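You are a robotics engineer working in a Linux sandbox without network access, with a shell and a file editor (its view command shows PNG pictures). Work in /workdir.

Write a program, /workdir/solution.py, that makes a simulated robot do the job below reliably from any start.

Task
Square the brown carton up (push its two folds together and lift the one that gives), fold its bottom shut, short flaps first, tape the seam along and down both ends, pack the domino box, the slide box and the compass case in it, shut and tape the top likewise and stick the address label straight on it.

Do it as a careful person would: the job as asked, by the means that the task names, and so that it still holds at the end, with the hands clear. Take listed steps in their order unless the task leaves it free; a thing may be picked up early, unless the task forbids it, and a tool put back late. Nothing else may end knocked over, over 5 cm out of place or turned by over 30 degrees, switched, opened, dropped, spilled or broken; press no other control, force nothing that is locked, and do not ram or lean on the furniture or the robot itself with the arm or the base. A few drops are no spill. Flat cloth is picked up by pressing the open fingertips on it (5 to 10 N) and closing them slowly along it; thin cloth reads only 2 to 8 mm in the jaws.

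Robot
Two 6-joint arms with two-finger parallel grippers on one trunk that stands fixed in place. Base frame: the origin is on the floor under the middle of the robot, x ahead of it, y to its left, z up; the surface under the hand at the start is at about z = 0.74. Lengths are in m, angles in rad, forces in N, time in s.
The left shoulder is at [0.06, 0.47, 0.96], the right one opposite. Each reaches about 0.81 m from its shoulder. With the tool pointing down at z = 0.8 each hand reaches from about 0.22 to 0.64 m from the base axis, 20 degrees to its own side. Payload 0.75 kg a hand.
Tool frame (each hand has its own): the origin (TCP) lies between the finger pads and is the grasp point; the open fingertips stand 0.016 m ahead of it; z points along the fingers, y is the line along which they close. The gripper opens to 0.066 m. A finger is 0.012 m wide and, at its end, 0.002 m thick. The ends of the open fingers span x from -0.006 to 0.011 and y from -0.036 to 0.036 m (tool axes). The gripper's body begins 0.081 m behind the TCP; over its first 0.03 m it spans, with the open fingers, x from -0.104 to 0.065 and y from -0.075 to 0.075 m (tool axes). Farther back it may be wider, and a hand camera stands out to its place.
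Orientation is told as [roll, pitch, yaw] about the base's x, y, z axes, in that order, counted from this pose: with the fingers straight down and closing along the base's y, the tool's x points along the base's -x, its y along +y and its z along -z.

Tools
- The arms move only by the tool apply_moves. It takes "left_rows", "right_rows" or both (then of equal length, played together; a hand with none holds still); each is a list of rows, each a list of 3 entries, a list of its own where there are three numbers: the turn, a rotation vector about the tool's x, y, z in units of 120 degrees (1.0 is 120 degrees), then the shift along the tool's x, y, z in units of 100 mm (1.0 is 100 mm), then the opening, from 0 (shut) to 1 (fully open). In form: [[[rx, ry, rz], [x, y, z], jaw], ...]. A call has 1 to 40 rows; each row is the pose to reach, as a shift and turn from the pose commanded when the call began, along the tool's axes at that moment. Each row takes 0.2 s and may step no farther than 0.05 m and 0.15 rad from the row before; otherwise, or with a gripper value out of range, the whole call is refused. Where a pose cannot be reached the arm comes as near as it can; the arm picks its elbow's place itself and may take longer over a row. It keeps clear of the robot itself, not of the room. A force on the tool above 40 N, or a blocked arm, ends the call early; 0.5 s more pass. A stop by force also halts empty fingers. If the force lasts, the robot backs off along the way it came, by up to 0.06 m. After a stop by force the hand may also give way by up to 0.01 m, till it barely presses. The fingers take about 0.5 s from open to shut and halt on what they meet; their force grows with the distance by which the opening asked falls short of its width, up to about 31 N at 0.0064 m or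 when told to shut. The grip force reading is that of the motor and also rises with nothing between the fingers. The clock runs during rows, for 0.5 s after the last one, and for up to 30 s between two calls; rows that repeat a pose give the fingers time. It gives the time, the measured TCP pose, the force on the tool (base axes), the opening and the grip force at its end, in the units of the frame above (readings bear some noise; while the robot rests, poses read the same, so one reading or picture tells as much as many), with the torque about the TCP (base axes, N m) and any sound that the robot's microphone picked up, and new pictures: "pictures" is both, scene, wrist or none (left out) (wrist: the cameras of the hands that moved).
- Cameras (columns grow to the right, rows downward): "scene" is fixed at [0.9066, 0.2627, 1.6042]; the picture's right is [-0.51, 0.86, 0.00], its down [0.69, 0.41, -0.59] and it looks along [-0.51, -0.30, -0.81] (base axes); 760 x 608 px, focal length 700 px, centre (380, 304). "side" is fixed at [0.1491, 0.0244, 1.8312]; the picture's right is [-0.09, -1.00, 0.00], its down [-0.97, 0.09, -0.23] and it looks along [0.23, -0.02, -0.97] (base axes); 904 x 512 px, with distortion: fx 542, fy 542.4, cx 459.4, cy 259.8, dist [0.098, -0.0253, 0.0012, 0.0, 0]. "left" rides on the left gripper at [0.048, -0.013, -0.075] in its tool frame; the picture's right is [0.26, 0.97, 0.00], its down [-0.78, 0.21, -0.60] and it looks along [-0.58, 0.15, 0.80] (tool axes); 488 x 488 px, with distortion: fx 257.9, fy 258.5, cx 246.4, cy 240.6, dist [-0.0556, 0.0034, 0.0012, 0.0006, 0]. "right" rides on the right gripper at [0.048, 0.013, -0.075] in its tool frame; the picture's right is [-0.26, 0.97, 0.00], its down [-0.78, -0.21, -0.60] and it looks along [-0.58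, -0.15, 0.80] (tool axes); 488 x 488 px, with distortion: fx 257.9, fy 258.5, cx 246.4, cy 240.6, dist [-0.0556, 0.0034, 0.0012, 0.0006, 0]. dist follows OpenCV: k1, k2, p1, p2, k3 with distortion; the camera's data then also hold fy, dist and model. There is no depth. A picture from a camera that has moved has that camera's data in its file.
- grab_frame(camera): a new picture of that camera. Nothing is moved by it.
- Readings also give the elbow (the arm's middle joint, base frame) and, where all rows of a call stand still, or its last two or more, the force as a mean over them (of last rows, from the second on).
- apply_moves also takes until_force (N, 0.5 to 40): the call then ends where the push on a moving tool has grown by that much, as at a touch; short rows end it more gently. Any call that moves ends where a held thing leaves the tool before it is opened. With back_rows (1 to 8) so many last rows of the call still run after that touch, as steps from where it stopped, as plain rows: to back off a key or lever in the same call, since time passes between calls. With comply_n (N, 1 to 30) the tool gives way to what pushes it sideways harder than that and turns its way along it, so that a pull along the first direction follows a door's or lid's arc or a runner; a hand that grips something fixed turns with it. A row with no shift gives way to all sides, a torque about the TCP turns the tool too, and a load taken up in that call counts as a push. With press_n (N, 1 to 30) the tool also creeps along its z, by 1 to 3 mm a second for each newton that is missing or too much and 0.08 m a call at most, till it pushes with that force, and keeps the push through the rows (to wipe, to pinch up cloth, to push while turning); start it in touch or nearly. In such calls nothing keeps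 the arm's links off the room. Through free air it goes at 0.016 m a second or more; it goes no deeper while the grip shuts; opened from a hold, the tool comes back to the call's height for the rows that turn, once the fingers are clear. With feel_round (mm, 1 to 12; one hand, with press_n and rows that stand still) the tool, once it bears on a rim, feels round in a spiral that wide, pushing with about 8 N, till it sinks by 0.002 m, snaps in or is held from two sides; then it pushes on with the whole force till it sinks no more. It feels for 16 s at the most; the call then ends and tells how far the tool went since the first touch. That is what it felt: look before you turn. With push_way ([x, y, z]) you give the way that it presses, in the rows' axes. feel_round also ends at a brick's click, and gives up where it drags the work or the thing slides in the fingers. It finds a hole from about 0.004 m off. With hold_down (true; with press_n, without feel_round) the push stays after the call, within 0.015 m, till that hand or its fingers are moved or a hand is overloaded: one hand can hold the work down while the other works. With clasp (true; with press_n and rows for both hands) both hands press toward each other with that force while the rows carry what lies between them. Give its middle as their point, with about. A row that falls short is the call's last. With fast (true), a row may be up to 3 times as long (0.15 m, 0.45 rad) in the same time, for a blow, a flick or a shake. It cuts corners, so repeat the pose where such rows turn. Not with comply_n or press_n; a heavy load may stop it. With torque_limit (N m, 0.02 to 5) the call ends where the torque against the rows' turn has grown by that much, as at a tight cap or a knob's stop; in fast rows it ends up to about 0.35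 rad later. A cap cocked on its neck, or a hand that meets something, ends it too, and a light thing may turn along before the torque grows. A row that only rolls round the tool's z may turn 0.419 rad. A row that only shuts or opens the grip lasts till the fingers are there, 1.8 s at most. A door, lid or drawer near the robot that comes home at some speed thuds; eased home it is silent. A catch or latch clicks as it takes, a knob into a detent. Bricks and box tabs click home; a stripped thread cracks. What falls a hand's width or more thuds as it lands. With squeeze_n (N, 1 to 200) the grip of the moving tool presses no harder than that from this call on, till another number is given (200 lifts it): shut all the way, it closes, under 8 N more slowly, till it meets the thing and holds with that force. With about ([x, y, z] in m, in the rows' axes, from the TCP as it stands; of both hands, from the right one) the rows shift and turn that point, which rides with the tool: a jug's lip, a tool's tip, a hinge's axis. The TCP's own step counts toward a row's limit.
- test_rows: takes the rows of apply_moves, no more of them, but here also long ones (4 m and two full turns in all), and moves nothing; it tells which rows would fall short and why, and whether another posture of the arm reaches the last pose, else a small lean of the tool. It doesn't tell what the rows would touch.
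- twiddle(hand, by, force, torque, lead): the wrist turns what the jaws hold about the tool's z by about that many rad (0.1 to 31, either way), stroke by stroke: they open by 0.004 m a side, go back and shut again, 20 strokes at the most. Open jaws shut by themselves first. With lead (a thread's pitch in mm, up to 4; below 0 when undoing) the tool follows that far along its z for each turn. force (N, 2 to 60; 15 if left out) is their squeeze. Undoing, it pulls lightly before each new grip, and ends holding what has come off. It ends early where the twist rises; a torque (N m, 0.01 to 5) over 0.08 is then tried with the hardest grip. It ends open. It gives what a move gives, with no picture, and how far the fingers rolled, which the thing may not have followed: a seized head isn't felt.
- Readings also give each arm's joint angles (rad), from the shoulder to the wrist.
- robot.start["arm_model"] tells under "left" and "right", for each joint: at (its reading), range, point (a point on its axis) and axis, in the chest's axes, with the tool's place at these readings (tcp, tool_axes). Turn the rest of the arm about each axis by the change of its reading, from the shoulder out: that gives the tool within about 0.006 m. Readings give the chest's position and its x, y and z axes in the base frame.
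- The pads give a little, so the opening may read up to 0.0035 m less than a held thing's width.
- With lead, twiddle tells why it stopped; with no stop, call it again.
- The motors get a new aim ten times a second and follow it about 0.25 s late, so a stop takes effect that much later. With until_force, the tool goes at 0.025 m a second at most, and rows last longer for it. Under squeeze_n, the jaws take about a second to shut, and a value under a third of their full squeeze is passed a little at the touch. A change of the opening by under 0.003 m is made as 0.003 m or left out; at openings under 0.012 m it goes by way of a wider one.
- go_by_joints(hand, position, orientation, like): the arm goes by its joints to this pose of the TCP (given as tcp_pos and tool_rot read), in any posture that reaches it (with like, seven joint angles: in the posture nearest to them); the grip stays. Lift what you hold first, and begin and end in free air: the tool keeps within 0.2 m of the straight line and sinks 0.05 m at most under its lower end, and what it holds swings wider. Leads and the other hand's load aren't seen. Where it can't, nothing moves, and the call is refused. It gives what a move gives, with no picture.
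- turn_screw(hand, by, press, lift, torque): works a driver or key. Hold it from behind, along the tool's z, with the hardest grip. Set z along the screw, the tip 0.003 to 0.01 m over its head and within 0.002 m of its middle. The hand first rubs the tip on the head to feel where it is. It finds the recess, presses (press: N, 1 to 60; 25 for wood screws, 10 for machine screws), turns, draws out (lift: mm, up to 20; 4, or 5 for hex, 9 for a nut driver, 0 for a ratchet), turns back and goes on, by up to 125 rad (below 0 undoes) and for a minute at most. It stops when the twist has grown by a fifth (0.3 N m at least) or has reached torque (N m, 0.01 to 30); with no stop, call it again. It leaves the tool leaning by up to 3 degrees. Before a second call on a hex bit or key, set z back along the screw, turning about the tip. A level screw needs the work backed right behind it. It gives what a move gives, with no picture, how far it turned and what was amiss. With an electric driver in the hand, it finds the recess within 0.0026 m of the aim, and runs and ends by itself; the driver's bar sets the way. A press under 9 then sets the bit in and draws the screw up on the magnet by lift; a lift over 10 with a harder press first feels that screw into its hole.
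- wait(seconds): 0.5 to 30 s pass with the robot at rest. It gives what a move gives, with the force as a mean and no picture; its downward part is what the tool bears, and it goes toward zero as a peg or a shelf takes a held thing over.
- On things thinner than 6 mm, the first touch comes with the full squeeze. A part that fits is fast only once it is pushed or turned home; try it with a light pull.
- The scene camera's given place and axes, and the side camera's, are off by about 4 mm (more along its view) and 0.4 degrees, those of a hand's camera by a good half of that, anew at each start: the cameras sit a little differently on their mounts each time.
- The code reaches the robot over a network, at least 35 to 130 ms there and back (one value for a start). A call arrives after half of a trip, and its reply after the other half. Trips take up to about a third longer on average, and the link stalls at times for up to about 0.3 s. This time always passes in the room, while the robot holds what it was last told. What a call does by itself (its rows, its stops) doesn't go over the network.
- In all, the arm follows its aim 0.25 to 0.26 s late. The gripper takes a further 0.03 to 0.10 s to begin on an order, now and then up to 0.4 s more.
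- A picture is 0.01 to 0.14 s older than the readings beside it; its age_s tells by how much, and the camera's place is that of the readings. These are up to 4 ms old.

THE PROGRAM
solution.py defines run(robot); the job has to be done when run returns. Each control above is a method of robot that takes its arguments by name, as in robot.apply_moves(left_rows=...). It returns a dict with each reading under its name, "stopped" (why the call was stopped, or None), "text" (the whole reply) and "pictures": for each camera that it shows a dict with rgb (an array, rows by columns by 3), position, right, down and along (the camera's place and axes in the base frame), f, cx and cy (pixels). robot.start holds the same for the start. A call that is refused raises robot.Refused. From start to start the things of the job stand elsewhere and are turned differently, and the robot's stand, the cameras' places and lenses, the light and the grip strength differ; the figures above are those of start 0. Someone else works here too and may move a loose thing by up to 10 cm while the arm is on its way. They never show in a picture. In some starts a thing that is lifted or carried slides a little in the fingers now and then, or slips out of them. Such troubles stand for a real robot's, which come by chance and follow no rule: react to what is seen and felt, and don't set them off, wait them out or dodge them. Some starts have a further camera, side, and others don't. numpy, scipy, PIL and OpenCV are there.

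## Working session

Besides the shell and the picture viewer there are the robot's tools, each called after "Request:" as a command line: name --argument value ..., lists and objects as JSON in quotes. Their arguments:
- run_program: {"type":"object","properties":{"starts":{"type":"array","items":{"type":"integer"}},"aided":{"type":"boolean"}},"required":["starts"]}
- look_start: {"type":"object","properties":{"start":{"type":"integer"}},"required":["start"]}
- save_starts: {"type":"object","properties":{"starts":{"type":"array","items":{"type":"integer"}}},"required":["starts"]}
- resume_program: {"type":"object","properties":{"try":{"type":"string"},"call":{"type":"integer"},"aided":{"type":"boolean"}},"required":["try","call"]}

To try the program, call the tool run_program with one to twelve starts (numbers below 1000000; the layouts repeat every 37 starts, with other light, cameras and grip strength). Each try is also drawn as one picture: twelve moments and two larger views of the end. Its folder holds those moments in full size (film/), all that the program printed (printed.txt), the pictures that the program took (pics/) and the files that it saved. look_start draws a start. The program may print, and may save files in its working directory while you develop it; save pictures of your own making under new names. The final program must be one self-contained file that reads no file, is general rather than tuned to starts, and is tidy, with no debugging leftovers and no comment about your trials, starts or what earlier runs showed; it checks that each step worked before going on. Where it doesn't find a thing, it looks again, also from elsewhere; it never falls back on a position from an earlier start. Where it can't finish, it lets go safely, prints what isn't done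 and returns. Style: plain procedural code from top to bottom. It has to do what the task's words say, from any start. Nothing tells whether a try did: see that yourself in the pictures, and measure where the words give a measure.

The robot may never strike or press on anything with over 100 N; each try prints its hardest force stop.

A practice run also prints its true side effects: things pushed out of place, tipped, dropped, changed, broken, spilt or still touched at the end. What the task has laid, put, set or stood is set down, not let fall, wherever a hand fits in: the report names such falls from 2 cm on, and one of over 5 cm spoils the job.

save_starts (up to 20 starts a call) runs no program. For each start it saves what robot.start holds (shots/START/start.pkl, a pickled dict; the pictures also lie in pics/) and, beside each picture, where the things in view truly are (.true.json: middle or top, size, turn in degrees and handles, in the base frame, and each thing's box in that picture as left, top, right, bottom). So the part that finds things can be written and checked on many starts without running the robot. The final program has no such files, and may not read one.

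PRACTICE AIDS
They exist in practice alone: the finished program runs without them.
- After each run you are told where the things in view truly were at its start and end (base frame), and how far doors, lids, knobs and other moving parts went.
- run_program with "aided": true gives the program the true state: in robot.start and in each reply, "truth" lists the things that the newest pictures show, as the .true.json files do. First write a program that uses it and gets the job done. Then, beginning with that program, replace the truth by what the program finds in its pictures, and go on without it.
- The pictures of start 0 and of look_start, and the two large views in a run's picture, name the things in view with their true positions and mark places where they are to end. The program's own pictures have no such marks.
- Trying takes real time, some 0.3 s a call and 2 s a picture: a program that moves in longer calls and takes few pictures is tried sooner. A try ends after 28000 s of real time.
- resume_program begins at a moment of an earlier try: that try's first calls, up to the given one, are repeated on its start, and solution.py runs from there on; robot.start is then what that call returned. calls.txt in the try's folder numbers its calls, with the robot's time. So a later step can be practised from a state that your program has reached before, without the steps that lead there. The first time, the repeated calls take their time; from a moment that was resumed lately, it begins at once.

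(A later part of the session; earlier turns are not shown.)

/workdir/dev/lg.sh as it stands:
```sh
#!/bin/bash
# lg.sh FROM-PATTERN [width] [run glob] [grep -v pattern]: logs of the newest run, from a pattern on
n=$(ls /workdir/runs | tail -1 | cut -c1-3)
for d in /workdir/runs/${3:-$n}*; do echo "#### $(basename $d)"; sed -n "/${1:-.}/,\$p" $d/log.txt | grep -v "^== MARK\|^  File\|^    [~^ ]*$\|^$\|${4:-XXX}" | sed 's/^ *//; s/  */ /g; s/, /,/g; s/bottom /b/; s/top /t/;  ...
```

Request:
run_program --starts '[9,0,2]' --aided true

```text
start 9: the program ran to its end; ended at 391 s after 276 calls; force stops 0; side effects: none; picture: runs/066_start9/film.png
truly, at the start (base frame, m): brown carton middle [0.45, 0.067, 0.742], turned -90.0 degrees; domino box middle [0.402, 0.382, 0.758], turned 126.0 degrees; brown carton inside top [0.408, 0.067, 0.818], turned -90.0 degrees; slide box middle [0.284, 0.271, 0.758], turned -89.0 degrees; compass case middle [0.492, -0.448, 0.755], turned -164.0 degrees; address label middle [0.526, 0.308, 0.815], turned -90.0 degrees; brown carton back bottom flap middle [0.364, -0.082, 0.751], turned to 0.0 degrees (shut 90.0, open 0.0); label feeder middle [0.561, 0.307, 0.777], turned -90.0 degrees; brown carton back wall middle [0.45, -0.082, 0.751], turned to 178.0 degrees (shut 90.0, open 0.0); brown carton front bottom flap middle [0.364, 0.067, 0.742], turned to 0.0 degrees (shut 90.0, open 0.0); brown carton back top flap middle [0.536, -0.082, 0.751], turned to 0.0 degrees (shut 90.0, open 0.0); brown carton left bottom flap middle [0.368, 0.103, 0.748], turned to 0.0 degrees (shut 90.0, open 0.0); blue tape gun middle [0.454, -0.304, 0.769], turned 10.0 degrees; brown carton left wall middle [0.45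, 0.103, 0.748], turned to 2.0 degrees (shut 90.0, open 0.0); brown carton front top flap middle [0.536, 0.067, 0.742], turned to 0.0 degrees (shut 90.0, open 0.0); brown carton left top flap middle [0.532, 0.103, 0.748], turned to 0.0 degrees (shut 90.0, open 0.0)
truly, at the end (base frame, m): brown carton middle [0.376, 0.017, 0.864], turned -68.0 degrees; domino box middle [0.402, 0.382, 0.758], turned 126.0 degrees; brown carton inside top [0.447, 0.045, 0.906], turned -68.0 degrees; slide box middle [0.284, 0.271, 0.758], turned -89.0 degrees; compass case middle [0.492, -0.448, 0.755], turned -164.0 degrees; address label middle [0.526, 0.308, 0.815], turned -90.0 degrees; brown carton left bottom flap middle [0.417, 0.115, 0.929], turned to 57.9 degrees (shut 90.0, open 0.0); brown carton left wall middle [0.407, 0.146, 0.864], turned to 86.7 degrees (shut 90.0, open 0.0); brown carton left top flap middle [0.407, 0.146, 0.782], turned to 0.0 degrees (shut 90.0, open 0.0); brown carton back bottom flap middle [0.522, 0.066, 0.95], turned to -1.3 degrees (shut 90.0, open 0.0); brown carton back wall middle [0.521, 0.066, 0.864], turned to 93.3 degrees (shut 90.0, open 0.0); brown carton front bottom flap middle [0.374, 0.016, 0.95], turned to -2.6 degrees (shut 90.0, open 0.0); label feeder middle [0.561, 0.307, 0.777], turned -90.0 degrees; brown carton back top flap middle [0.521, 0.066, 0.778], turned to 1.1 degrees (shut 90.0, open 0.0); brown carton right bottom flap middle [0.478, -0.029, 0.923], turned to 66.7 degrees (shut 90.0, open 0.0); brown carton front top flap middle [0.376, 0.017, 0.778], turned to 1.1 degrees (shut 90.0, open 0.0)
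truly, parts that move: brown carton back bottom flap turns from 90 (shut) to 0 (open) degrees: 0 at the start, -6.5 to 0 on the way, -1.3 at the end; brown carton back wall turns from 90 (shut) to 0 (open) degrees: 178 at the start, 45.4 to 178 on the way, 93.3 at the end; brown carton front bottom flap turns from 90 (shut) to 0 (open) degrees: 0 at the start, -23.2 to 51 on the way, -2.6 at the end; brown carton back top flap turns from 90 (shut) to 0 (open) degrees: 0 at the start, 0 to 9.7 on the way, 1.1 at the end; brown carton left bottom flap turns from 90 (shut) to 0 (open) degrees: 0 at the start, 0 to 104.9 on the way, 57.9 at the end; brown carton left wall turns from 90 (shut) to 0 (open) degrees: 2 at the start, 2 to 134.6 on the way, 86.7 at the end; brown carton front top flap turns from 90 (shut) to 0 (open) degrees: 0 at the start, -1.8 to 2 on the way, 1.1 at the end; brown carton left top flap turns from 90 (shut) to 0 (open) degrees: 0 at the start, 0 to 0 on the way, 0 at the end
FAIL Failed('the right arm does not reach')

start 0: the program ran to its end; ended at 401 s after 335 calls; force stops 0; side effects: none; picture: runs/066_start0/film.png
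truly, at the start (base frame, m): brown carton middle [0.463, 0.032, 0.742], turned -105.0 degrees; domino box middle [0.446, 0.289, 0.758], turned -109.0 degrees; brown carton inside top [0.422, 0.043, 0.818], turned -105.0 degrees; slide box middle [0.312, 0.182, 0.758], turned -107.0 degrees; compass case middle [0.447, -0.521, 0.755], turned -160.0 degrees; address label middle [0.557, 0.266, 0.815], turned -120.0 degrees; brown carton back wall middle [0.424, -0.113, 0.751], turned to 178.0 degrees (shut 90.0, open 0.0); brown carton back bottom flap middle [0.341, -0.091, 0.751], turned to 0.0 degrees (shut 90.0, open 0.0); brown carton back top flap middle [0.508, -0.135, 0.751], turned to 0.0 degrees (shut 90.0, open 0.0); brown carton left bottom flap middle [0.392, 0.087, 0.748], turned to 0.0 degrees (shut 90.0, open 0.0); brown carton front bottom flap middle [0.379, 0.054, 0.742], turned to 0.0 degrees (shut 90.0, open 0.0); brown carton left wall middle [0.471, 0.066, 0.748], turned to 2.0 degrees (shut 90.0, open 0.0); blue tape gun middle [0.427, -0.365, 0.769], turned 11.0 degrees; label feeder middle [0.588, 0.248, 0.777], turned -120.0 degrees; brown carton front top flap middle [0.546, 0.01, 0.742], turned to 0.0 degrees (shut 90.0, open 0.0); brown carton left top flap middle [0.551, 0.045, 0.748], turned to 0.0 degrees (shut 90.0, open 0.0)
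truly, at the end (base frame, m): brown carton middle [0.458, -0.101, 0.742], turned -91.0 degrees; domino box middle [0.434, 0.288, 0.758], turned -109.0 degrees; slide box middle [0.307, 0.2, 0.758], turned -136.0 degrees; compass case middle [0.447, -0.521, 0.755], turned -160.0 degrees; address label middle [0.557, 0.266, 0.815], turned -120.0 degrees; brown carton back bottom flap middle [0.372, -0.137, 0.891], turned to 0.0 degrees (shut 90.0, open 0.0); brown carton back wall middle [0.458, -0.138, 0.891], turned to 104.3 degrees (shut 90.0, open 0.0); brown carton right bottom flap middle [0.375, -0.23, 0.816], turned to -0.1 degrees (shut 90.0, open 0.0); brown carton left bottom flap middle [0.377, -0.007, 0.817], turned to 0.1 degrees (shut 90.0, open 0.0); brown carton right wall middle [0.457, -0.231, 0.816], turned to 75.7 degrees (shut 90.0, open 0.0); brown carton left wall middle [0.459, -0.008, 0.817], turned to 75.7 degrees (shut 90.0, open 0.0); brown carton back top flap middle [0.544, -0.139, 0.891], turned to 0.0 degrees (shut 90.0, open 0.0); brown carton right top flap middle [0.539, -0.232, 0.816], turned to -0.1 degrees (shut 90.0, open 0.0); brown carton left top flap middle [0.542, -0.008, 0.817], turned to 0.1 degrees (shut 90.0, open 0.0); blue tape gun middle [0.427, -0.365, 0.769], turned 11.0 degrees; brown carton front bottom flap middle [0.372, -0.1, 0.742], turned to 0.1 degrees (shut 90.0, open 0.0)
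truly, parts that move: brown carton back wall turns from 90 (shut) to 0 (open) degrees: 178 at the start, 45 to 178 on the way, 104.3 at the end; brown carton back bottom flap turns from 90 (shut) to 0 (open) degrees: 0 at the start, 0 to 0 on the way, 0 at the end; brown carton back top flap turns from 90 (shut) to 0 (open) degrees: 0 at the start, 0 to 0 on the way, 0 at the end; brown carton left bottom flap turns from 90 (shut) to 0 (open) degrees: 0 at the start, 0 to 0.1 on the way, 0.1 at the end; brown carton front bottom flap turns from 90 (shut) to 0 (open) degrees: 0 at the start, 0 to 0.2 on the way, 0.1 at the end; brown carton left wall turns from 90 (shut) to 0 (open) degrees: 2 at the start, 2 to 135 on the way, 75.7 at the end; brown carton front top flap turns from 90 (shut) to 0 (open) degrees: 0 at the start, 0 to 0 on the way, 0 at the end; brown carton left top flap turns from 90 (shut) to 0 (open) degrees: 0 at the start, 0 to 0.1 on the way, 0.1 at the end
FAIL Failed('the carton does not stay open')

start 2: the program ran to its end; ended at 506 s after 341 calls; force stops 0; side effects: none; picture: runs/066_start2/film.png
truly, at the start (base frame, m): brown carton middle [0.353, 0.15, 0.742], turned -88.0 degrees; domino box middle [0.363, 0.446, 0.758], turned 27.0 degrees; brown carton inside top [0.311, 0.148, 0.818], turned -88.0 degrees; slide box middle [0.329, 0.318, 0.758], turned -177.0 degrees; compass case middle [0.358, -0.398, 0.755], turned -28.0 degrees; address label middle [0.476, 0.358, 0.815], turned -90.0 degrees; brown carton back bottom flap middle [0.274, -0.004, 0.751], turned to 0.0 degrees (shut 90.0, open 0.0); brown carton back wall middle [0.36, 0.0, 0.751], turned to 178.0 degrees (shut 90.0, open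 0.0); label feeder middle [0.511, 0.357, 0.777], turned -90.0 degrees; brown carton back top flap middle [0.446, 0.004, 0.751], turned to 0.0 degrees (shut 90.0, open 0.0); brown carton front bottom flap middle [0.267, 0.146, 0.742], turned to 0.0 degrees (shut 90.0, open 0.0); brown carton left bottom flap middle [0.269, 0.181, 0.748], turned to 0.0 degrees (shut 90.0, open 0.0); brown carton left wall middle [0.352, 0.185, 0.748], turned to 2.0 degrees (shut 90.0, open 0.0); brown carton left top flap middle [0.434, 0.189, 0.748], turned to 0.0 degrees (shut 90.0, open 0.0); brown carton front top flap middle [0.44, 0.154, 0.742], turned to 0.0 degrees (shut 90.0, open 0.0); blue tape gun middle [0.404, -0.254, 0.769], turned 10.0 degrees
truly, at the end (base frame, m): brown carton middle [0.361, 0.022, 0.864], turned -67.0 degrees; domino box middle [0.363, 0.446, 0.758], turned 27.0 degrees; brown carton inside top [0.431, 0.052, 0.906], turned -67.0 degrees; slide box middle [0.329, 0.318, 0.758], turned -177.0 degrees; compass case middle [0.586, -0.387, 0.755], turned -149.0 degrees; address label middle [0.476, 0.358, 0.815], turned -90.0 degrees; brown carton left bottom flap middle [0.399, 0.122, 0.93], turned to 54.8 degrees (shut 90.0, open 0.0); brown carton left wall middle [0.389, 0.151, 0.864], turned to 86.8 degrees (shut 90.0, open 0.0); brown carton back bottom flap middle [0.506, 0.075, 0.95], turned to -1.3 degrees (shut 90.0, open 0.0); brown carton left top flap middle [0.389, 0.151, 0.782], turned to 0.0 degrees (shut 90.0, open 0.0); brown carton back wall middle [0.505, 0.075, 0.864], turned to 93.2 degrees (shut 90.0, open 0.0); brown carton front bottom flap middle [0.359, 0.021, 0.95], turned to -2.7 degrees (shut 90.0, open 0.0); label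 feeder middle [0.511, 0.357, 0.777], turned -90.0 degrees; brown carton back top flap middle [0.504, 0.075, 0.778], turned to 1.1 degrees (shut 90.0, open 0.0); brown carton right bottom flap middle [0.464, -0.021, 0.922], turned to 68.8 degrees (shut 90.0, open 0.0); brown carton front top flap middle [0.361, 0.022, 0.778], turned to 0.5 degrees (shut 90.0, open 0.0)
truly, parts that move: brown carton back bottom flap turns from 90 (shut) to 0 (open) degrees: 0 at the start, -9.8 to 0 on the way, -1.3 at the end; brown carton back wall turns from 90 (shut) to 0 (open) degrees: 178 at the start, 45.2 to 178 on the way, 93.2 at the end; brown carton back top flap turns from 90 (shut) to 0 (open) degrees: 0 at the start, 0 to 1.6 on the way, 1.1 at the end; brown carton front bottom flap turns from 90 (shut) to 0 (open) degrees: 0 at the start, -20.8 to 51.9 on the way, -2.7 at the end; brown carton left bottom flap turns from 90 (shut) to 0 (open) degrees: 0 at the start, 0 to 103.1 on the way, 54.8 at the end; brown carton left wall turns from 90 (shut) to 0 (open) degrees: 2 at the start, 2 to 134.8 on the way, 86.8 at the end; brown carton left top flap turns from 90 (shut) to 0 (open) degrees: 0 at the start, 0 to 0 on the way, 0 at the end; brown carton front top flap turns from 90 (shut) to 0 (open) degrees: 0 at the start, -1.1 to 1.9 on the way, 0.5 at the end
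FAIL Failed('the right arm does not reach')
```

```bash
cd /workdir/dev; ./lg.sh "STEP 2" 110 "066_start9" "enter\|THING\|flap [0-9]"
```

```text
#### 066_start9
STEP 2 making room done t=91 real 0 
FIT [ .446 -.007 .746] y-90 2,0,0,0,0,0,0,0,0 .81 94/108 101/125 50/54 65/78 err [ 0 -1 0] dev [1 1 1]
FIT [.456 .028 .746] y-82 2,0,0,0,0,0,0,0,0 .82 92/107 108/127 55/59 68/81 err [ 0 -1 -1] dev [1 1 1]
FIT [.456 .027 .745] y-82 2,0,0,0,0,0,0,0,0 .81 135/154 110/134 22/28 22/23 err [ 0 -1 -1] dev [1 1 1]
C [.45,.102,.742] y-82.0 T0 c13 ? b0,?,0,0 t0,?,0,0
C [.455,.081,.742] y-83.0 T0 c28 ? b0,0,0,0 t0,?,0,0
C [.459,.046,.742] y-82.0 T0 c44 ? b0,0,0,0 t0,?,0,0
C [.467,.008,.742] y-82.0 T0 c60 ? b0,0,0,0 t0,-0,0,0
C [.467,-.004,.742] y-82.0 T0 c76 ? b0,0,0,0 t0,-0,0,0
C [.465,-.007,.742] y-82.0 T0 c25 ? b0,-0,0,0 t0,-0,0,0
FIT [ .472 -.067 .799] y-81 33,0,-0,0,-0,0,0,0,0 .21 44/142 10/126 36/103 13/111 err [ 1 6 23] dev [1 6 9]
FIT [ .471 -.067 .799] y-82 33,-0,-0,0,-0,0,0,0,0 .20 47/142 10/125 40/103 4/111 err [ 1 6 23] dev [ 1 5 10]
FIT [ .473 -.094 .747] y-82 50,-0,0,-0,1,0,0,-1,1 .57 87/153 68/130 68/122 55/64 err [ 3 -21 -28] dev [ 3 20 2
FIT [ .47 -.074 .774] y-82 25,0,0,0,0,0,0,-1,-0 .88 131/142 112/124 99/106 100/109 err [ 0 -1 -1] dev [1 0 1]
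FIT [ .47 -.074 .774] y-82 24,0,0,0,0,0,0,-1,-0 .85 123/135 139/152 19/22 20/27 err [ 0 0 -1] dev [1 1 1]
C [.467,-.013,.743] y-82.0 T1 c35 35 b?,-0,0,0 t?,-0,0,0
C [.466,-.026,.742] y-82.0 T0 c51 51 b?,-0,0,0 t?,-0,0,0
C [.468,-.032,.748] y-82.0 T3 c60 60 b0,-0,0,0 t?,-0,0,0
C [.471,-.032,.751] y-81.0 T5 c70 70 b0,-0,0,0 t?,-0,0,0
C [.469,-.032,.742] y-82.0 T0 c30 30 b?,-0,0,0 t?,-0,0,0
FIT [ .473 -.087 .797] y-82 19,-1,-0,2,3,-0,0,1,4 .54 103/161 71/126 69/105 43/113 err [-2 7 12] dev [ 1 7 16]
FIT [ .473 -.087 .797] y-82 18,-1,0,2,3,-0,0,1,3 .57 104/161 76/126 72/105 47/113 err [-2 7 13] dev [ 1 7 17]
FIT [ .472 -.106 .747] y-83 2,2,0,-0,1,-0,0,-0,-1 .25 48/163 31/123 34/124 25/116 err [ -2 -12 -39] dev [ 3 13
FIT [ .475 -.096 .779] y-82 30,1,0,-0,-0,0,0,-2,-1 .87 132/141 106/120 98/104 97/110 err [ 0 -1 -2] dev [1 1 1
FIT [ .474 -.095 .78 ] y-82 30,1,0,-0,-0,0,0,-2,-1 .80 126/137 132/154 10/18 21/32 err [-1 0 -1] dev [1 1 1]
C [.468,-.036,.742] y-81.0 T0 c52 52 b?,-0,0,0 t?,-0,0,0
C [.467,-.032,.747] y-81.0 T3 c63 63 b?,-0,0,0 t0,-0,0,0
C [.47,-.027,.752] y-80.0 T5 c81 81 b?,-0,0,0 t0,-0,0,0
C [.469,-.027,.742] y-81.0 T0 c87 87 b?,-0,0,0 t0,-0,0,0
C [.469,-.026,.742] y-81.0 T0 c109 109 b?,-0,0,0 t0,-0,0,0
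C [.468,-.033,.742] y-81.0 T0 c135 135 b0,-0,0,? t0,-0,0,0
C [.468,-.035,.742] y-81.0 T0 c99 99 b?,-0,0,0 t0,-0,0,0
FIT [ .466 -.053 .815] y-81 76,1,-0,1,-1,0,0,-0,0 .83 137/157 115/143 124/141 60/67 err [ 0 -1 -1] dev [1 1 1]
STEP 3 squaring the carton done t=218 real 149 
FIT [ .467 -.053 .816] y-81 76,0,0,2,-1,1,0,1,0 .77 129/151 147/174 22/37 30/44 err [ 0 0 -1] dev [1 1 1]
C [.282,.01,.864] y-90.0 T90 c75 75 b0,-0,0,0 t0,-0,0,?
FIT [ .354 -.008 .864] y-90 75,4,1,-0,1,0,0,1,-0 .56 76/118 75/141 61/88 87/163 err [ 1 -1 0] dev [2 1 1]
FIT [ .354 -.008 .864] y-90 75,4,1,-0,1,0,0,2,-0 .57 79/115 74/141 60/88 87/163 err [ 1 -1 0] dev [2 1 1]
FIT [ .396 -.008 .816] y-91 80,4,1,-1,1,1,0,4,0 .16 20/161 22/124 29/100 11/94 err [ 41 -2 -70] dev [161 8 136
STEP 4 standing it up done t=253 real 36 
FIT [ .353 -.007 .865] y-90 75,3,-1,-1,0,1,0,2,1 .55 56/76 36/67 41/72 84/160 err [0 0 1] dev [2 1 1]
FIT [ .353 -.007 .865] y-90 75,3,-1,-1,0,1,0,2,1 .55 56/76 36/67 41/72 84/160 err [0 0 1] dev [2 1 1]
C [.289,-.015,.864] y-90.0 T90 c75 75 b0,-0,0,0 t1,?,0,0
C [.289,-.015,.864] y-90.0 T90 c90 90 b0,21,0,0 t0,-0,?,0
C [.294,-.013,.864] y-88.0 T90 c87 87 b-2,66,-0,0 t-1,-0,?,0
C [.297,-.012,.864] y-87.0 T90 c87 87 b-1,109,-2,0 t1,-0,?,0
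C [.297,-.013,.864] y-87.0 T90 c87 87 b-1,70,-2,0 t1,-0,?,0
FIT [ .37 -.011 .864] y-87 87,3,71,-3,2,1,0,5,1 .67 79/113 101/145 88/107 127/201 err [0 0 0] dev [3 1 1]
FIT [ .37 -.011 .864] y-87 87,3,71,-3,2,1,0,6,1 .67 80/114 100/145 88/108 127/201 err [0 0 0] dev [3 1 1]
FIT [ .371 -.011 .863] y-87 87,3,72,-2,1,1,0,-0,0 .62 75/106 111/175 18/34 39/54 err [ 1 1 -1] dev [3 1 1]
C [.305,-.015,.864] y-89.0 T90 c87 87 b-1,83,-1,84 t-1,-0,?,0
C [.301,-.015,.864] y-89.0 T90 c87 87 b49,92,-1,105 t2,-0,?,0
FIT [ .376 -.016 .864] y-89 87,50,90,-1,87,2,0,-0,1 .74 115/143 155/201 59/77 4/12 err [ 1 0 -1] dev [1 1 2]
C [.303,-.015,.865] y-89.0 T90 c87 87 b51,89,-1,89 t1,-0,?,0
C [.343,-.067,.895] y-88.0 T103 c88 88 b27,84,-1,88 t-1,-0,?,0
#251 t=344 | l [.349 .025 .9 ] e[ -5 8 -26] r[ 3. 1.2 -.7] F[0 0 1] w0.0 STOP stopped in row 4 (right hand): t
FIT [ .378 -.022 .864] y-95 88,92,92,-2,86,2,0,-0,1 .15 29/159 27/182 5/42 5/37 err [-45 54 -18] dev [21 3 40]
FIT [ .433 -.08 .864] y-95 90,90,87,-13,85,-17,0,-0,5 .35 70/163 74/198 1/30 0/7 err [ 9 -4 -18] dev [16 6 40]
#258 t=352 | r [ .49 -.105 .975] e[ 61 -56 3] r[-1.8 -2.7 -1.1] F[-4 -2 -1] w2.5 STOP stopped in row 11 (right
C [.483,-.008,.928] y-85.0 T94 c86 86 b-6,66,-2,58 t-1,-0,1,0
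C [.438,.034,.884] y-97.0 T89 c85 85 b-4,68,-6,58 t-1,?,10,0
FIT [ .387 -.003 .863] y-91 85,54,90,63,87,2,0,-0,1 .06 8/157 10/165 15/185 7/197 err [-52 -45 -11] dev [36 32
FIT [.445 .042 .863] y-68 87,53,88,53,86,7,-0,-0,1 .35 33/122 25/89 43/126 81/161 err [ 2 0 -10] dev [29 12 9]
FIT [.445 .043 .864] y-68 87,-2,68,-2,61,7,-1,-4,1 .77 99/126 54/79 99/108 123/152 err [2 0 0] dev [2 2 1]
FAIL ~~~~~~~~~~~^^^^^^^^^^^^^^^^^^^^^^^^^^
paths = prepare()
check(q is not None,'the %s arm does not reach' % hand)
raise Failed(complaint)
<run_path>.Failed: the right arm does not reach
C [.376,.017,.864] y-68.0 T90 c87 ? b-3,67,-1,58 t1,?,1,0
```

```bash
cd /workdir/dev; ls; wc -l p*.py dev_rt.py; cat p1_base.py
```

```text
build.py
calres.pkl
dev_rt.py
dry.py
go.sh
h1.py
lg.sh
mont.py
off.py
old
p1_base.py
p2_see.py
p2t_things.py
p3_plan.py
p4_start.py
p5_carton.py
p6_room.py
p7_fold.py
p8_tape.py
p9_job.py
pm.sh
sim.py
   322 p1_base.py
   375 p2_see.py
   121 p2t_things.py
   152 p3_plan.py
   144 p4_start.py
   126 p5_carton.py
   200 p6_room.py
   300 p7_fold.py
   223 p8_tape.py
   115 p9_job.py
   104 dev_rt.py
  2182 total
"""Set up, pack, tape and label the brown carton."""
import cv2
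import numpy as np
from scipy.ndimage import map_coordinates
from scipy.sparse.csgraph import dijkstra
from scipy.spatial import ConvexHull
from scipy.spatial.distance import cdist
from scipy.spatial.transform import Rotation

TABLE = 0.74
X, Y, Z = np.eye(3)
DOWN = np.diag([-1.0, 1.0, -1.0])
HANDS = ('left', 'right')
SIGN = {'left': -1.0, 'right': 1.0}

# What the program knows: commands, calibration and where things are.
S = {'cmd': {}, 'aim': {}, 'way': {}, 'force': {}, 'jaw': {}, 'cal': {}, 'gain': {}, 'mount': {}, 'things': {}, 'load': {},
     'point': {}, 'weight': {}, 'place': {}}
LINK = {}


class Failed(Exception):
    """A step that can't be finished."""


def check(condition, complaint):
    if not condition:
        raise Failed(complaint)


# ---------------------------------------------------------------- geometry

def unit(v):
    v = np.asarray(v, float)
    return v / np.linalg.norm(v)


def turn(vector):
    return cv2.Rodrigues(np.asarray(vector, float))[0]


def rot(axis, degrees):
    return turn(unit(axis) * np.radians(degrees))


def pose(p=(0, 0, 0), R=np.eye(3)):
    T = np.eye(4)
    T[:3, :3] = R
    T[:3, 3] = p
    return T


def small(x):
    """Pose from a shift and a rotation vector."""
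    return pose(x[:3], turn(x[3:6]))


def planar(x, y, yaw, z=TABLE):
    return pose([x, y, z], turn([0, 0, yaw]))


def yaw_of(T):
    return np.arctan2(T[1, 0], T[0, 0])


def wrap(angle):
    return (angle + np.pi) % (2 * np.pi) - np.pi


def inv(T):
    return pose(-T[:3, :3].T @ T[:3, 3], T[:3, :3].T)


def apply(T, points):
    return np.asarray(points, float) @ T[:3, :3].T + T[:3, 3]


def shifted(T, d):
    return pose(T[:3, 3] + d, T[:3, :3])


def frame(z, y):
    """Axes with the given z, and y as near as can be to the given one."""
    z = unit(z)
    y = unit(np.asarray(y, float) - z * np.dot(y, z))
    return np.column_stack([np.cross(y, z), y, z])


def tip(p, R):
    """Tool pose that puts the middle between the fingertips at p."""
    return pose(np.asarray(p, float) - R @ [0.002, 0, 0.016], R)


def lattice(xs, ys, z, count=24):
    return np.stack(np.meshgrid(np.linspace(*xs, count), np.linspace(*ys, count), [z]), -1).reshape(-1, 3)


def rotvec(R):
    return Rotation.from_matrix(R).as_rotvec()


def between(A, B, t):
    R = A[:3, :3] @ turn(t * rotvec(A[:3, :3].T @ B[:3, :3]))
    return pose(A[:3, 3] + t * (B[:3, 3] - A[:3, 3]), R)


def gap(A, B):
    cos = (np.trace(A[:3, :3].T @ B[:3, :3]) - 1) / 2
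    return np.linalg.norm(A[:3, 3] - B[:3, 3]), np.arccos(np.clip(cos, -1, 1))


# -------------------------------------------------------------- kinematics

LIMITS = np.array([[-3.054, 3.054], [-1.815, 1.222], [0.035, 3.107],
                   [-3.054, 3.054], [-1.833, 2.199], [-3.054, 3.054]])
LINKS = np.array([[0, 0, 0], [0, 0, 0], [0.0595, 0, 0.3], [0, 0, 0.2], [0, 0, 0.1], [0, 0, 0.1997]])
STIFFNESS = np.array([70, 270, 240, 80, 120, 6.0])
FRICTION = np.array([0.0016, 0.0130, 0.0068, 0.002, 0.002, 0.002])
# An arm's calibration: joint offsets (6), base pose (6), camera mount (6).
ARM_PRIOR = np.r_[np.radians([1, 1, 1, 3, 3, 3]), [0.007] * 3, np.radians([0.8, 0.8, 0.01]),
                  [0.002] * 3, np.radians([0.25] * 3)]
NOMINAL = np.zeros(18)


def shoulder(hand, cal):
    return shifted(small(cal[6:12]), [0.06, -0.47 * SIGN[hand], 0.96])


def chain(hand, q, cal=None):
    """Frames of the six links; the last is the tool's."""
    cal = S['cal'][hand] if cal is None else cal
    T, frames = shoulder(hand, cal), []
    for j, angle in enumerate(q + cal[:6]):
        T = T @ pose(LINKS[j], turn(angle * (Y if j in (1, 2, 4) else SIGN[hand] * Z)))
        frames.append(T)
    return frames


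def fk(hand, q, cal=None):
    return chain(hand, q, cal)[-1]


def postures(hand, T, cal=None):
    """Joint readings for a tool pose: none, or one for each way the wrist can bend."""
    cal = S['cal'][hand] if cal is None else cal
    s, T = SIGN[hand], inv(shoulder(hand, cal)) @ T
    w = T[:3, 3] - LINKS[5, 2] * T[:3, 2]
    upper, lower, crank = np.hypot(0.3, 0.0595), 0.3, np.arctan2(0.0595, 0.3)
    cos = (w @ w - upper ** 2 - lower ** 2) / (2 * upper * lower)
    if abs(cos) > 1:
        return []
    waist, bend = np.arctan2(w[1], w[0]), np.arccos(cos)
    lift = np.arctan2(np.hypot(w[0], w[1]), w[2]) - np.arctan2(lower * np.sin(bend), upper + lower * cos) - crank
    M = (turn(waist * Z) @ turn((lift + bend + crank) * Y)).T @ T[:3, :3]
    pitch = np.arccos(np.clip(M[2, 2], -1, 1))
    return [wrap(np.array([s * waist, lift, bend + crank, s * np.arctan2(k * M[1, 2], k * M[0, 2]), k * pitch,
                           s * np.arctan2(k * M[2, 1], -k * M[2, 0])]) - cal[:6]) for k in (1, -1)]


def margin(q):
    """How far the joints are from their ends and from a stretched elbow."""
    return min(np.min(q - LIMITS[:, 0]), np.min(LIMITS[:, 1] - q), q[2] - 0.36)


def nearest(hand, T, like, cal=None):
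    found = [q for q in postures(hand, T, cal) if margin(q) > 0.02]
    return min(found, key=lambda q: np.abs(q - like).sum()) if found else None


def sag(hand, q):
    """How far gravity pulls the joints from their command."""
    F = chain(hand, q, NOMINAL)
    masses = [(1, 0.8, apply(F[1], [0.04, 0, 0.2])), (2, 0.32, apply(F[2], [0, 0, 0.1])),
              (2, 0.41, apply(F[3], [0, 0, 0.05])), (2, 0.7, apply(F[4], [0, 0, 0.1]))]
    out = np.zeros(6)
    for j in (1, 2):
        out[j] = 0.0026 * sum(F[j][:3, 1] @ np.cross(c - F[j][:3, 3], -9.81 * m * Z) for k, m, c in masses if k >= j)
    return out


def lead(hand, q, force):
    """How far the command has to lie ahead of the joints to bear the load and to push with this force."""
    F = chain(hand, q)
    middle, weight = S['weight'].get(hand, (np.zeros(3), 0))
    points = apply(F[5], [S['point'].get(hand, [0, 0, 0.016]), middle])
    axes = [T[:3, 1] if j in (1, 2, 4) else SIGN[hand] * T[:3, 2] for j, T in enumerate(F)]
    return np.array([axis @ np.cross(points - T[:3, 3], [force, weight * Z]).sum(0) for axis, T in zip(axes, F)]) / STIFFNESS


def read_pose(hand, reply):
    return pose(reply[hand + '_tcp_pos'], Rotation.from_euler('xyz', reply[hand + '_tool_rot']).as_matrix() @ DOWN)


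def joints(hand):
    """The joint readings, refined by the finer reading of the tool's place."""
    q = np.delete(LINK['last'][hand + '_joint angles'], 2)
    fine = min(postures(hand, read_pose(hand, LINK['last']), NOMINAL) or [q], key=lambda p: np.abs(p - q).sum())
    return fine if np.abs(fine - q).max() < 0.01 else q


def tool(hand):
    """Where the tool truly is."""
    return fk(hand, joints(hand))


def aimed(hand):
    """Where the tool was last sent."""
    return fk(hand, S['aim'][hand])


def width(hand):
    return LINK['last'][hand + '_width']


# ------------------------------------------------------------------ motion

def call(name, **args):
    reply = getattr(LINK['robot'], name)(**args)
    if name != 'grab_frame':
        LINK['last'] = reply
    after_call(name, reply)  # DEV
    return reply


def resync(hand, q=None):
    """Give the arm a command that is known exactly: this posture, or to stay where it is."""
    q = joints(hand) if q is None else q
    T = fk(hand, q - sag(hand, q), NOMINAL)
    call('go_by_joints', hand=hand, position=T[:3, 3].tolist(), like=np.insert(q, 2, 0).tolist(),
         orientation=Rotation.from_matrix(T[:3, :3] @ DOWN).as_euler('xyz').tolist())
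    S['cmd'][hand], S['aim'][hand], S['way'][hand], S['force'][hand] = T, q, np.zeros(6), np.zeros(3)


def follow(hand, poses, start=None):
    """Joint path through the poses, or None if the arm can't follow them."""
    q, path = S['aim'][hand] if start is None else start, []
    for T in poses:
        new = nearest(hand, T, q)
        if new is None or np.abs(new - q).max() > 0.9:
            return None
        q = new
        path.append(q)
    return path


def subdivide(ways, step, angle, rows=1):
    """Cut the hands' way points into common small steps."""
    out = {hand: [] for hand in ways}
    for k in range(max(len(way) for way in ways.values()) - 1):
        legs = {hand: (way[min(k, len(way) - 1)], way[min(k + 1, len(way) - 1)]) for hand, way in ways.items()}
        sizes = [gap(*leg) for leg in legs.values()]
        n = int(max(rows, *(np.ceil(max(d / step, a / angle) - 1e-6) for d, a in sizes)))
        for hand, leg in legs.items():
            out[hand] += [between(*leg, (i + 1) / n) for i in range(n)]
    return out


def play(paths, jaws=None, rest=0, forces=None, **options):
    """Run joint paths, one row for each point, making up for sag and friction and adding the forces to push with."""
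    S['jaw'].update(jaws or {})
    poses = {}
    for hand, path in paths.items():
        poses[hand], q, way = [S['cmd'][hand]], S['aim'][hand], S['way'][hand]
        before = S['force'][hand]
        S['force'][hand] = np.asarray((forces or {}).get(hand, before), float)
        ahead = q + lead(hand, q, before)
        for k, q in enumerate(path):
            behind, ahead = ahead, q + lead(hand, q, before + (S['force'][hand] - before) * (k + 1) / len(path))
            way = np.clip(way + (ahead - behind) / 0.002, -1, 1)
            poses[hand].append(fk(hand, ahead - sag(hand, q) + way * FRICTION, NOMINAL))
        poses[hand] += poses[hand][-1:] * rest
        S['aim'][hand], S['way'][hand] = q, way
    poses = subdivide(poses, 0.048, 0.145)
    for i in range(0, len(next(iter(poses.values()))), 40):
        args = dict(options)
        for hand in paths:
            steps = [inv(S['cmd'][hand]) @ T for T in poses[hand][i:i + 40]]
            args[hand + '_rows'] = [[(rotvec(D[:3, :3]) / np.radians(120)).tolist(), (10 * D[:3, 3]).tolist(), S['jaw'][hand]]
                                    for D in steps]
            S['cmd'][hand] = poses[hand][i:i + 40][-1]
        reply = call('apply_moves', **args)
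        if reply['stopped'] or 'out of reach' in reply['text']:
            for hand in paths:
                resync(hand)
            return False
    return True


def move(left=None, right=None, jaws=None, step=0.03, angle=0.11, rest=0, forces=None, rows=1, **options):
    """Move the hands in straight lines through one pose or a list of poses each."""
    goals = {'left': left, 'right': right}
    ways = {}
    for hand in HANDS:
        if goals[hand] is not None or hand in (jaws or {}) or hand in (forces or {}):
            goal = aimed(hand) if goals[hand] is None else goals[hand]
            ways[hand] = [aimed(hand)] + (goal if isinstance(goal, list) else [goal])
    paths = {hand: follow(hand, poses) for hand, poses in subdivide(ways, step, angle, rows).items()}
    for hand, path in paths.items():
        if path is None:
            raise Failed('the %s arm does not reach' % hand)
    return play(paths, jaws, rest, forces, **options)


def swing(goals, jaws=None, speed=1.0):
    """Move by joints, through one posture or a list of postures for each hand."""
    ways = {hand: [S['aim'][hand]] + (goal if isinstance(goal, list) else [goal]) for hand, goal in goals.items()}
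    paths = {hand: [] for hand in goals}
    for k in range(max(len(way) for way in ways.values()) - 1):
        legs = {hand: (way[min(k, len(way) - 1)], way[min(k + 1, len(way) - 1)]) for hand, way in ways.items()}
        n = 1
        for hand, (a, b) in legs.items():
            poses = [fk(hand, a + t * (b - a)) for t in np.linspace(0, 1, 9)]
            d, r = 8 * np.max([gap(A, B) for A, B in zip(poses, poses[1:])], 0)
            n = max(n, int(np.ceil(max(d / 0.033, r / 0.115, np.abs(b - a).max() / 0.2) / speed)))
        for hand, (a, b) in legs.items():
            paths[hand] += [a + (i + 1) / n * (b - a) for i in range(n)]
    return play(paths, jaws)


def grip(rest=3, **jaws):
    return move(jaws=jaws, rest=rest)
```

```bash
cd /workdir/dev; cat p3_plan.py
```

```text
# ---------------------------------------------------------------- planning

FURNITURE = [(pose([0.7, 0, TABLE - 0.1]), np.array([0.6, 1.2, 0.1])),
             (pose([0, 0, 0.73]), np.array([0.175, 0.7, 0.1]))]


def obstacles(skip=()):
    """Poses and half sizes of the blocks that the arms keep off."""
    blocks = [] if 'table' in skip else list(FURNITURE)
    for name, (poses, halves) in S['things'].items():
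        if name not in skip:
            blocks += zip(poses, halves)
    return np.array([T for T, _ in blocks]), np.array([half for _, half in blocks])


def distances(centres, radii, blocks):
    poses, halves = blocks
    d = np.abs(np.einsum('nbi,bij->nbj', centres[:, None] - poses[:, :3, 3], poses[:, :3, :3])) - halves
    return np.linalg.norm(np.maximum(d, 0), axis=2) + np.minimum(d.max(2), 0) - radii[:, None]


def loaded_balls(hand, q, jaw=None):
    centres, radii = arm_balls(hand, q, 0.066 * (S['jaw'][hand] if jaw is None else jaw))
    if hand in S['load']:
        load = S['load'][hand]
        return np.vstack([centres, apply(fk(hand, q), load[:, :3])]), np.r_[radii, load[:, 3]]
    return centres, radii


def clearance(hand, q, blocks, jaw=None, other=None, first=0):
    """Least distance of an arm, from its ball number `first` on, to the blocks and the other arm's balls."""
    centres, radii = loaded_balls(hand, q, jaw)
    least = distances(centres[first:], radii[first:], blocks).min()
    if other is not None:
        least = min(least, np.min(cdist(centres, other[0]) - radii[:, None] - other[1]) - 0.005)
    return least


def other_arm(hand):
    other = HANDS[hand == 'left']
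    return loaded_balls(other, S['aim'][other])


def travel(hand, goal, jaw=None, room=0.02, skip=()):
    """Bring an arm to a posture on a way that is clear of everything known."""
    start, blocks, other = S['aim'][hand], obstacles(skip), other_arm(hand)
    wide = max(S['jaw'][hand], jaw or 0)
    nodes = [start, goal]
    ends = [clearance(hand, q, blocks, wide, other) for q in nodes]
    for q in (start, goal):
        T = fk(hand, q)
        for way in (Z, -T[:3, 2], unit(Z - X), unit(Z - SIGN[hand] * Y)):
            nodes += [nearest(hand, shifted(T, d * way), q) for d in (0.04, 0.09, 0.16)]
    rng = np.random.default_rng(0)
    for t in rng.random(40):
        nodes.append(np.r_[rng.uniform([-0.2, -0.7, 0.7], [1.1, 0.3, 1.9]), (start + t * (goal - start))[3:]])
    nodes = np.array(nodes[:2] + [q for q in nodes[2:] if q is not None and clearance(hand, q, blocks, wide, other) > room])

    def free(a, b):
        count = int(np.max(np.abs(b - a) * [40, 40, 35, 15, 18, 10])) + 2
        for t in np.linspace(0, 1, count + 1)[1:-1]:
            q = a + t * (b - a)
            need = min(room, *(end - 0.002 + 0.05 * np.abs(q - node).max() for end, node in zip(ends, nodes)))
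            if clearance(hand, q, blocks, wide, other) < need:
                return False
        return True

    cost, checked = cdist(*[nodes * [2, 2, 2, 1, 1, 0.5]] * 2) + 0.1, set()
    while True:
        lengths, before = dijkstra(cost, indices=0, return_predecessors=True)
        if np.isinf(lengths[1]):
            raise Failed('no clear way for the %s arm' % hand)
        way = [1]
        while way[0] != 0:
            way.insert(0, before[way[0]])
        for leg in zip(way, way[1:]):
            if leg not in checked and not free(*nodes[list(leg)]):
                cost[leg] = 0
                break
            checked.add(leg)
        else:
            break
    if not swing({hand: list(nodes[way[1:]])}, None if jaw is None else {hand: jaw}):
        raise Failed('the %s arm was stopped on its way' % hand)
    if np.abs(joints(hand) - goal).max() > 0.3:
        log('POSTURE', joints(hand), goal)  # DEV
        resync(hand, goal)


def park(*hands):
    for hand in hands or HANDS:
        travel(hand, np.array([0.15, -0.35, 1.65, 0, 1.6, 0.15]), None if hand in S['load'] else 1)


def camera_on(hand, eye, target, up):
    """Tool pose that lets the hand's camera look from eye at target, seen above the fingers."""
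    camera = pose(eye, frame(np.asarray(target) - eye, -np.asarray(up, float)) @ rot(X, -14))
    return camera @ inv(S['mount'][hand])


def settle(within=0.0015, tries=3, **goals):
    """Correct the commands until the hands truly are at these poses."""
    for _ in range(tries):
        errors = {hand: T[:3, 3] - tool(hand)[:3, 3] for hand, T in goals.items()}
        fixes = {hand: shifted(aimed(hand), np.clip(e, -0.01, 0.01)) for hand, e in errors.items() if np.abs(e).max() > within}
        if not fixes:
            break
        move(**fixes)


def rate(hand, poses, blocks, jaw, other=None, first=0):
    """The best joint path through the poses, with a mark for its room to the joints' ends and to the blocks."""
    best = (-np.inf, None)
    poses = poses[:1] + subdivide({hand: poses}, 0.08, 0.3)[hand]
    for start in postures(hand, poses[0]):
        path = follow(hand, poses, start)
        if path is not None:
            joint_room = min(0.4, *(min(margin(q), abs(q[4]) - 0.1) for q in path))
            room = min(0.4, *(20 * clearance(hand, q, blocks, jaw, other, first) for q in path))
            effort = 0.02 * np.abs(path[0] - S['aim'][hand]).max() + 0.15 * (start[4] < 0)
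            best = max(best, (min(joint_room, room) + 0.1 * (joint_room + room) - effort, path), key=lambda b: b[0])
    return best


def choose(hand, paths, blocks, jaw, other=None, first=0):
    """The best of some paths: its mark, its joint path and the path itself."""
    options = [(*rate(hand, path, blocks, jaw, other, first), path) for path in paths]
    return max(options, key=lambda option: option[0], default=(-np.inf, None, None))


def enter(hand, paths, blocks, jaw, room=0.01, first=0):
    """Choose a path and travel to its start."""
    mark, q, path = choose(hand, paths, blocks, jaw, other_arm(hand), first)
    log('  enter', hand, sys._getframe(1).f_code.co_qualname.split('.')[0], round(mark, 2), [p is path for p in paths + [None]].index(True))  # DEV
    check(q is not None, 'the %s arm does not reach' % hand)
    travel(hand, q[0], jaw, room)
    return path


def watch(target, hands=HANDS, distance=0.36):
    """Bring the hands' cameras to where they see the target from their own sides."""
    for hand in hands:
        blocks, other, options = obstacles(), other_arm(hand), []
        for side in (55, 75, 95):
            for height in (35, 50):
                way = rot(Z, SIGN[hand] * side) @ rot(Y, height) @ -X
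                for up in (-Z, unit(-Z - X), -X):
                    T = camera_on(hand, target + distance * way, target, up)
                    options.append(rate(hand, [T], blocks, 1, other))
        travel(hand, max(options, key=lambda o: o[0])[1][0], 1)
```

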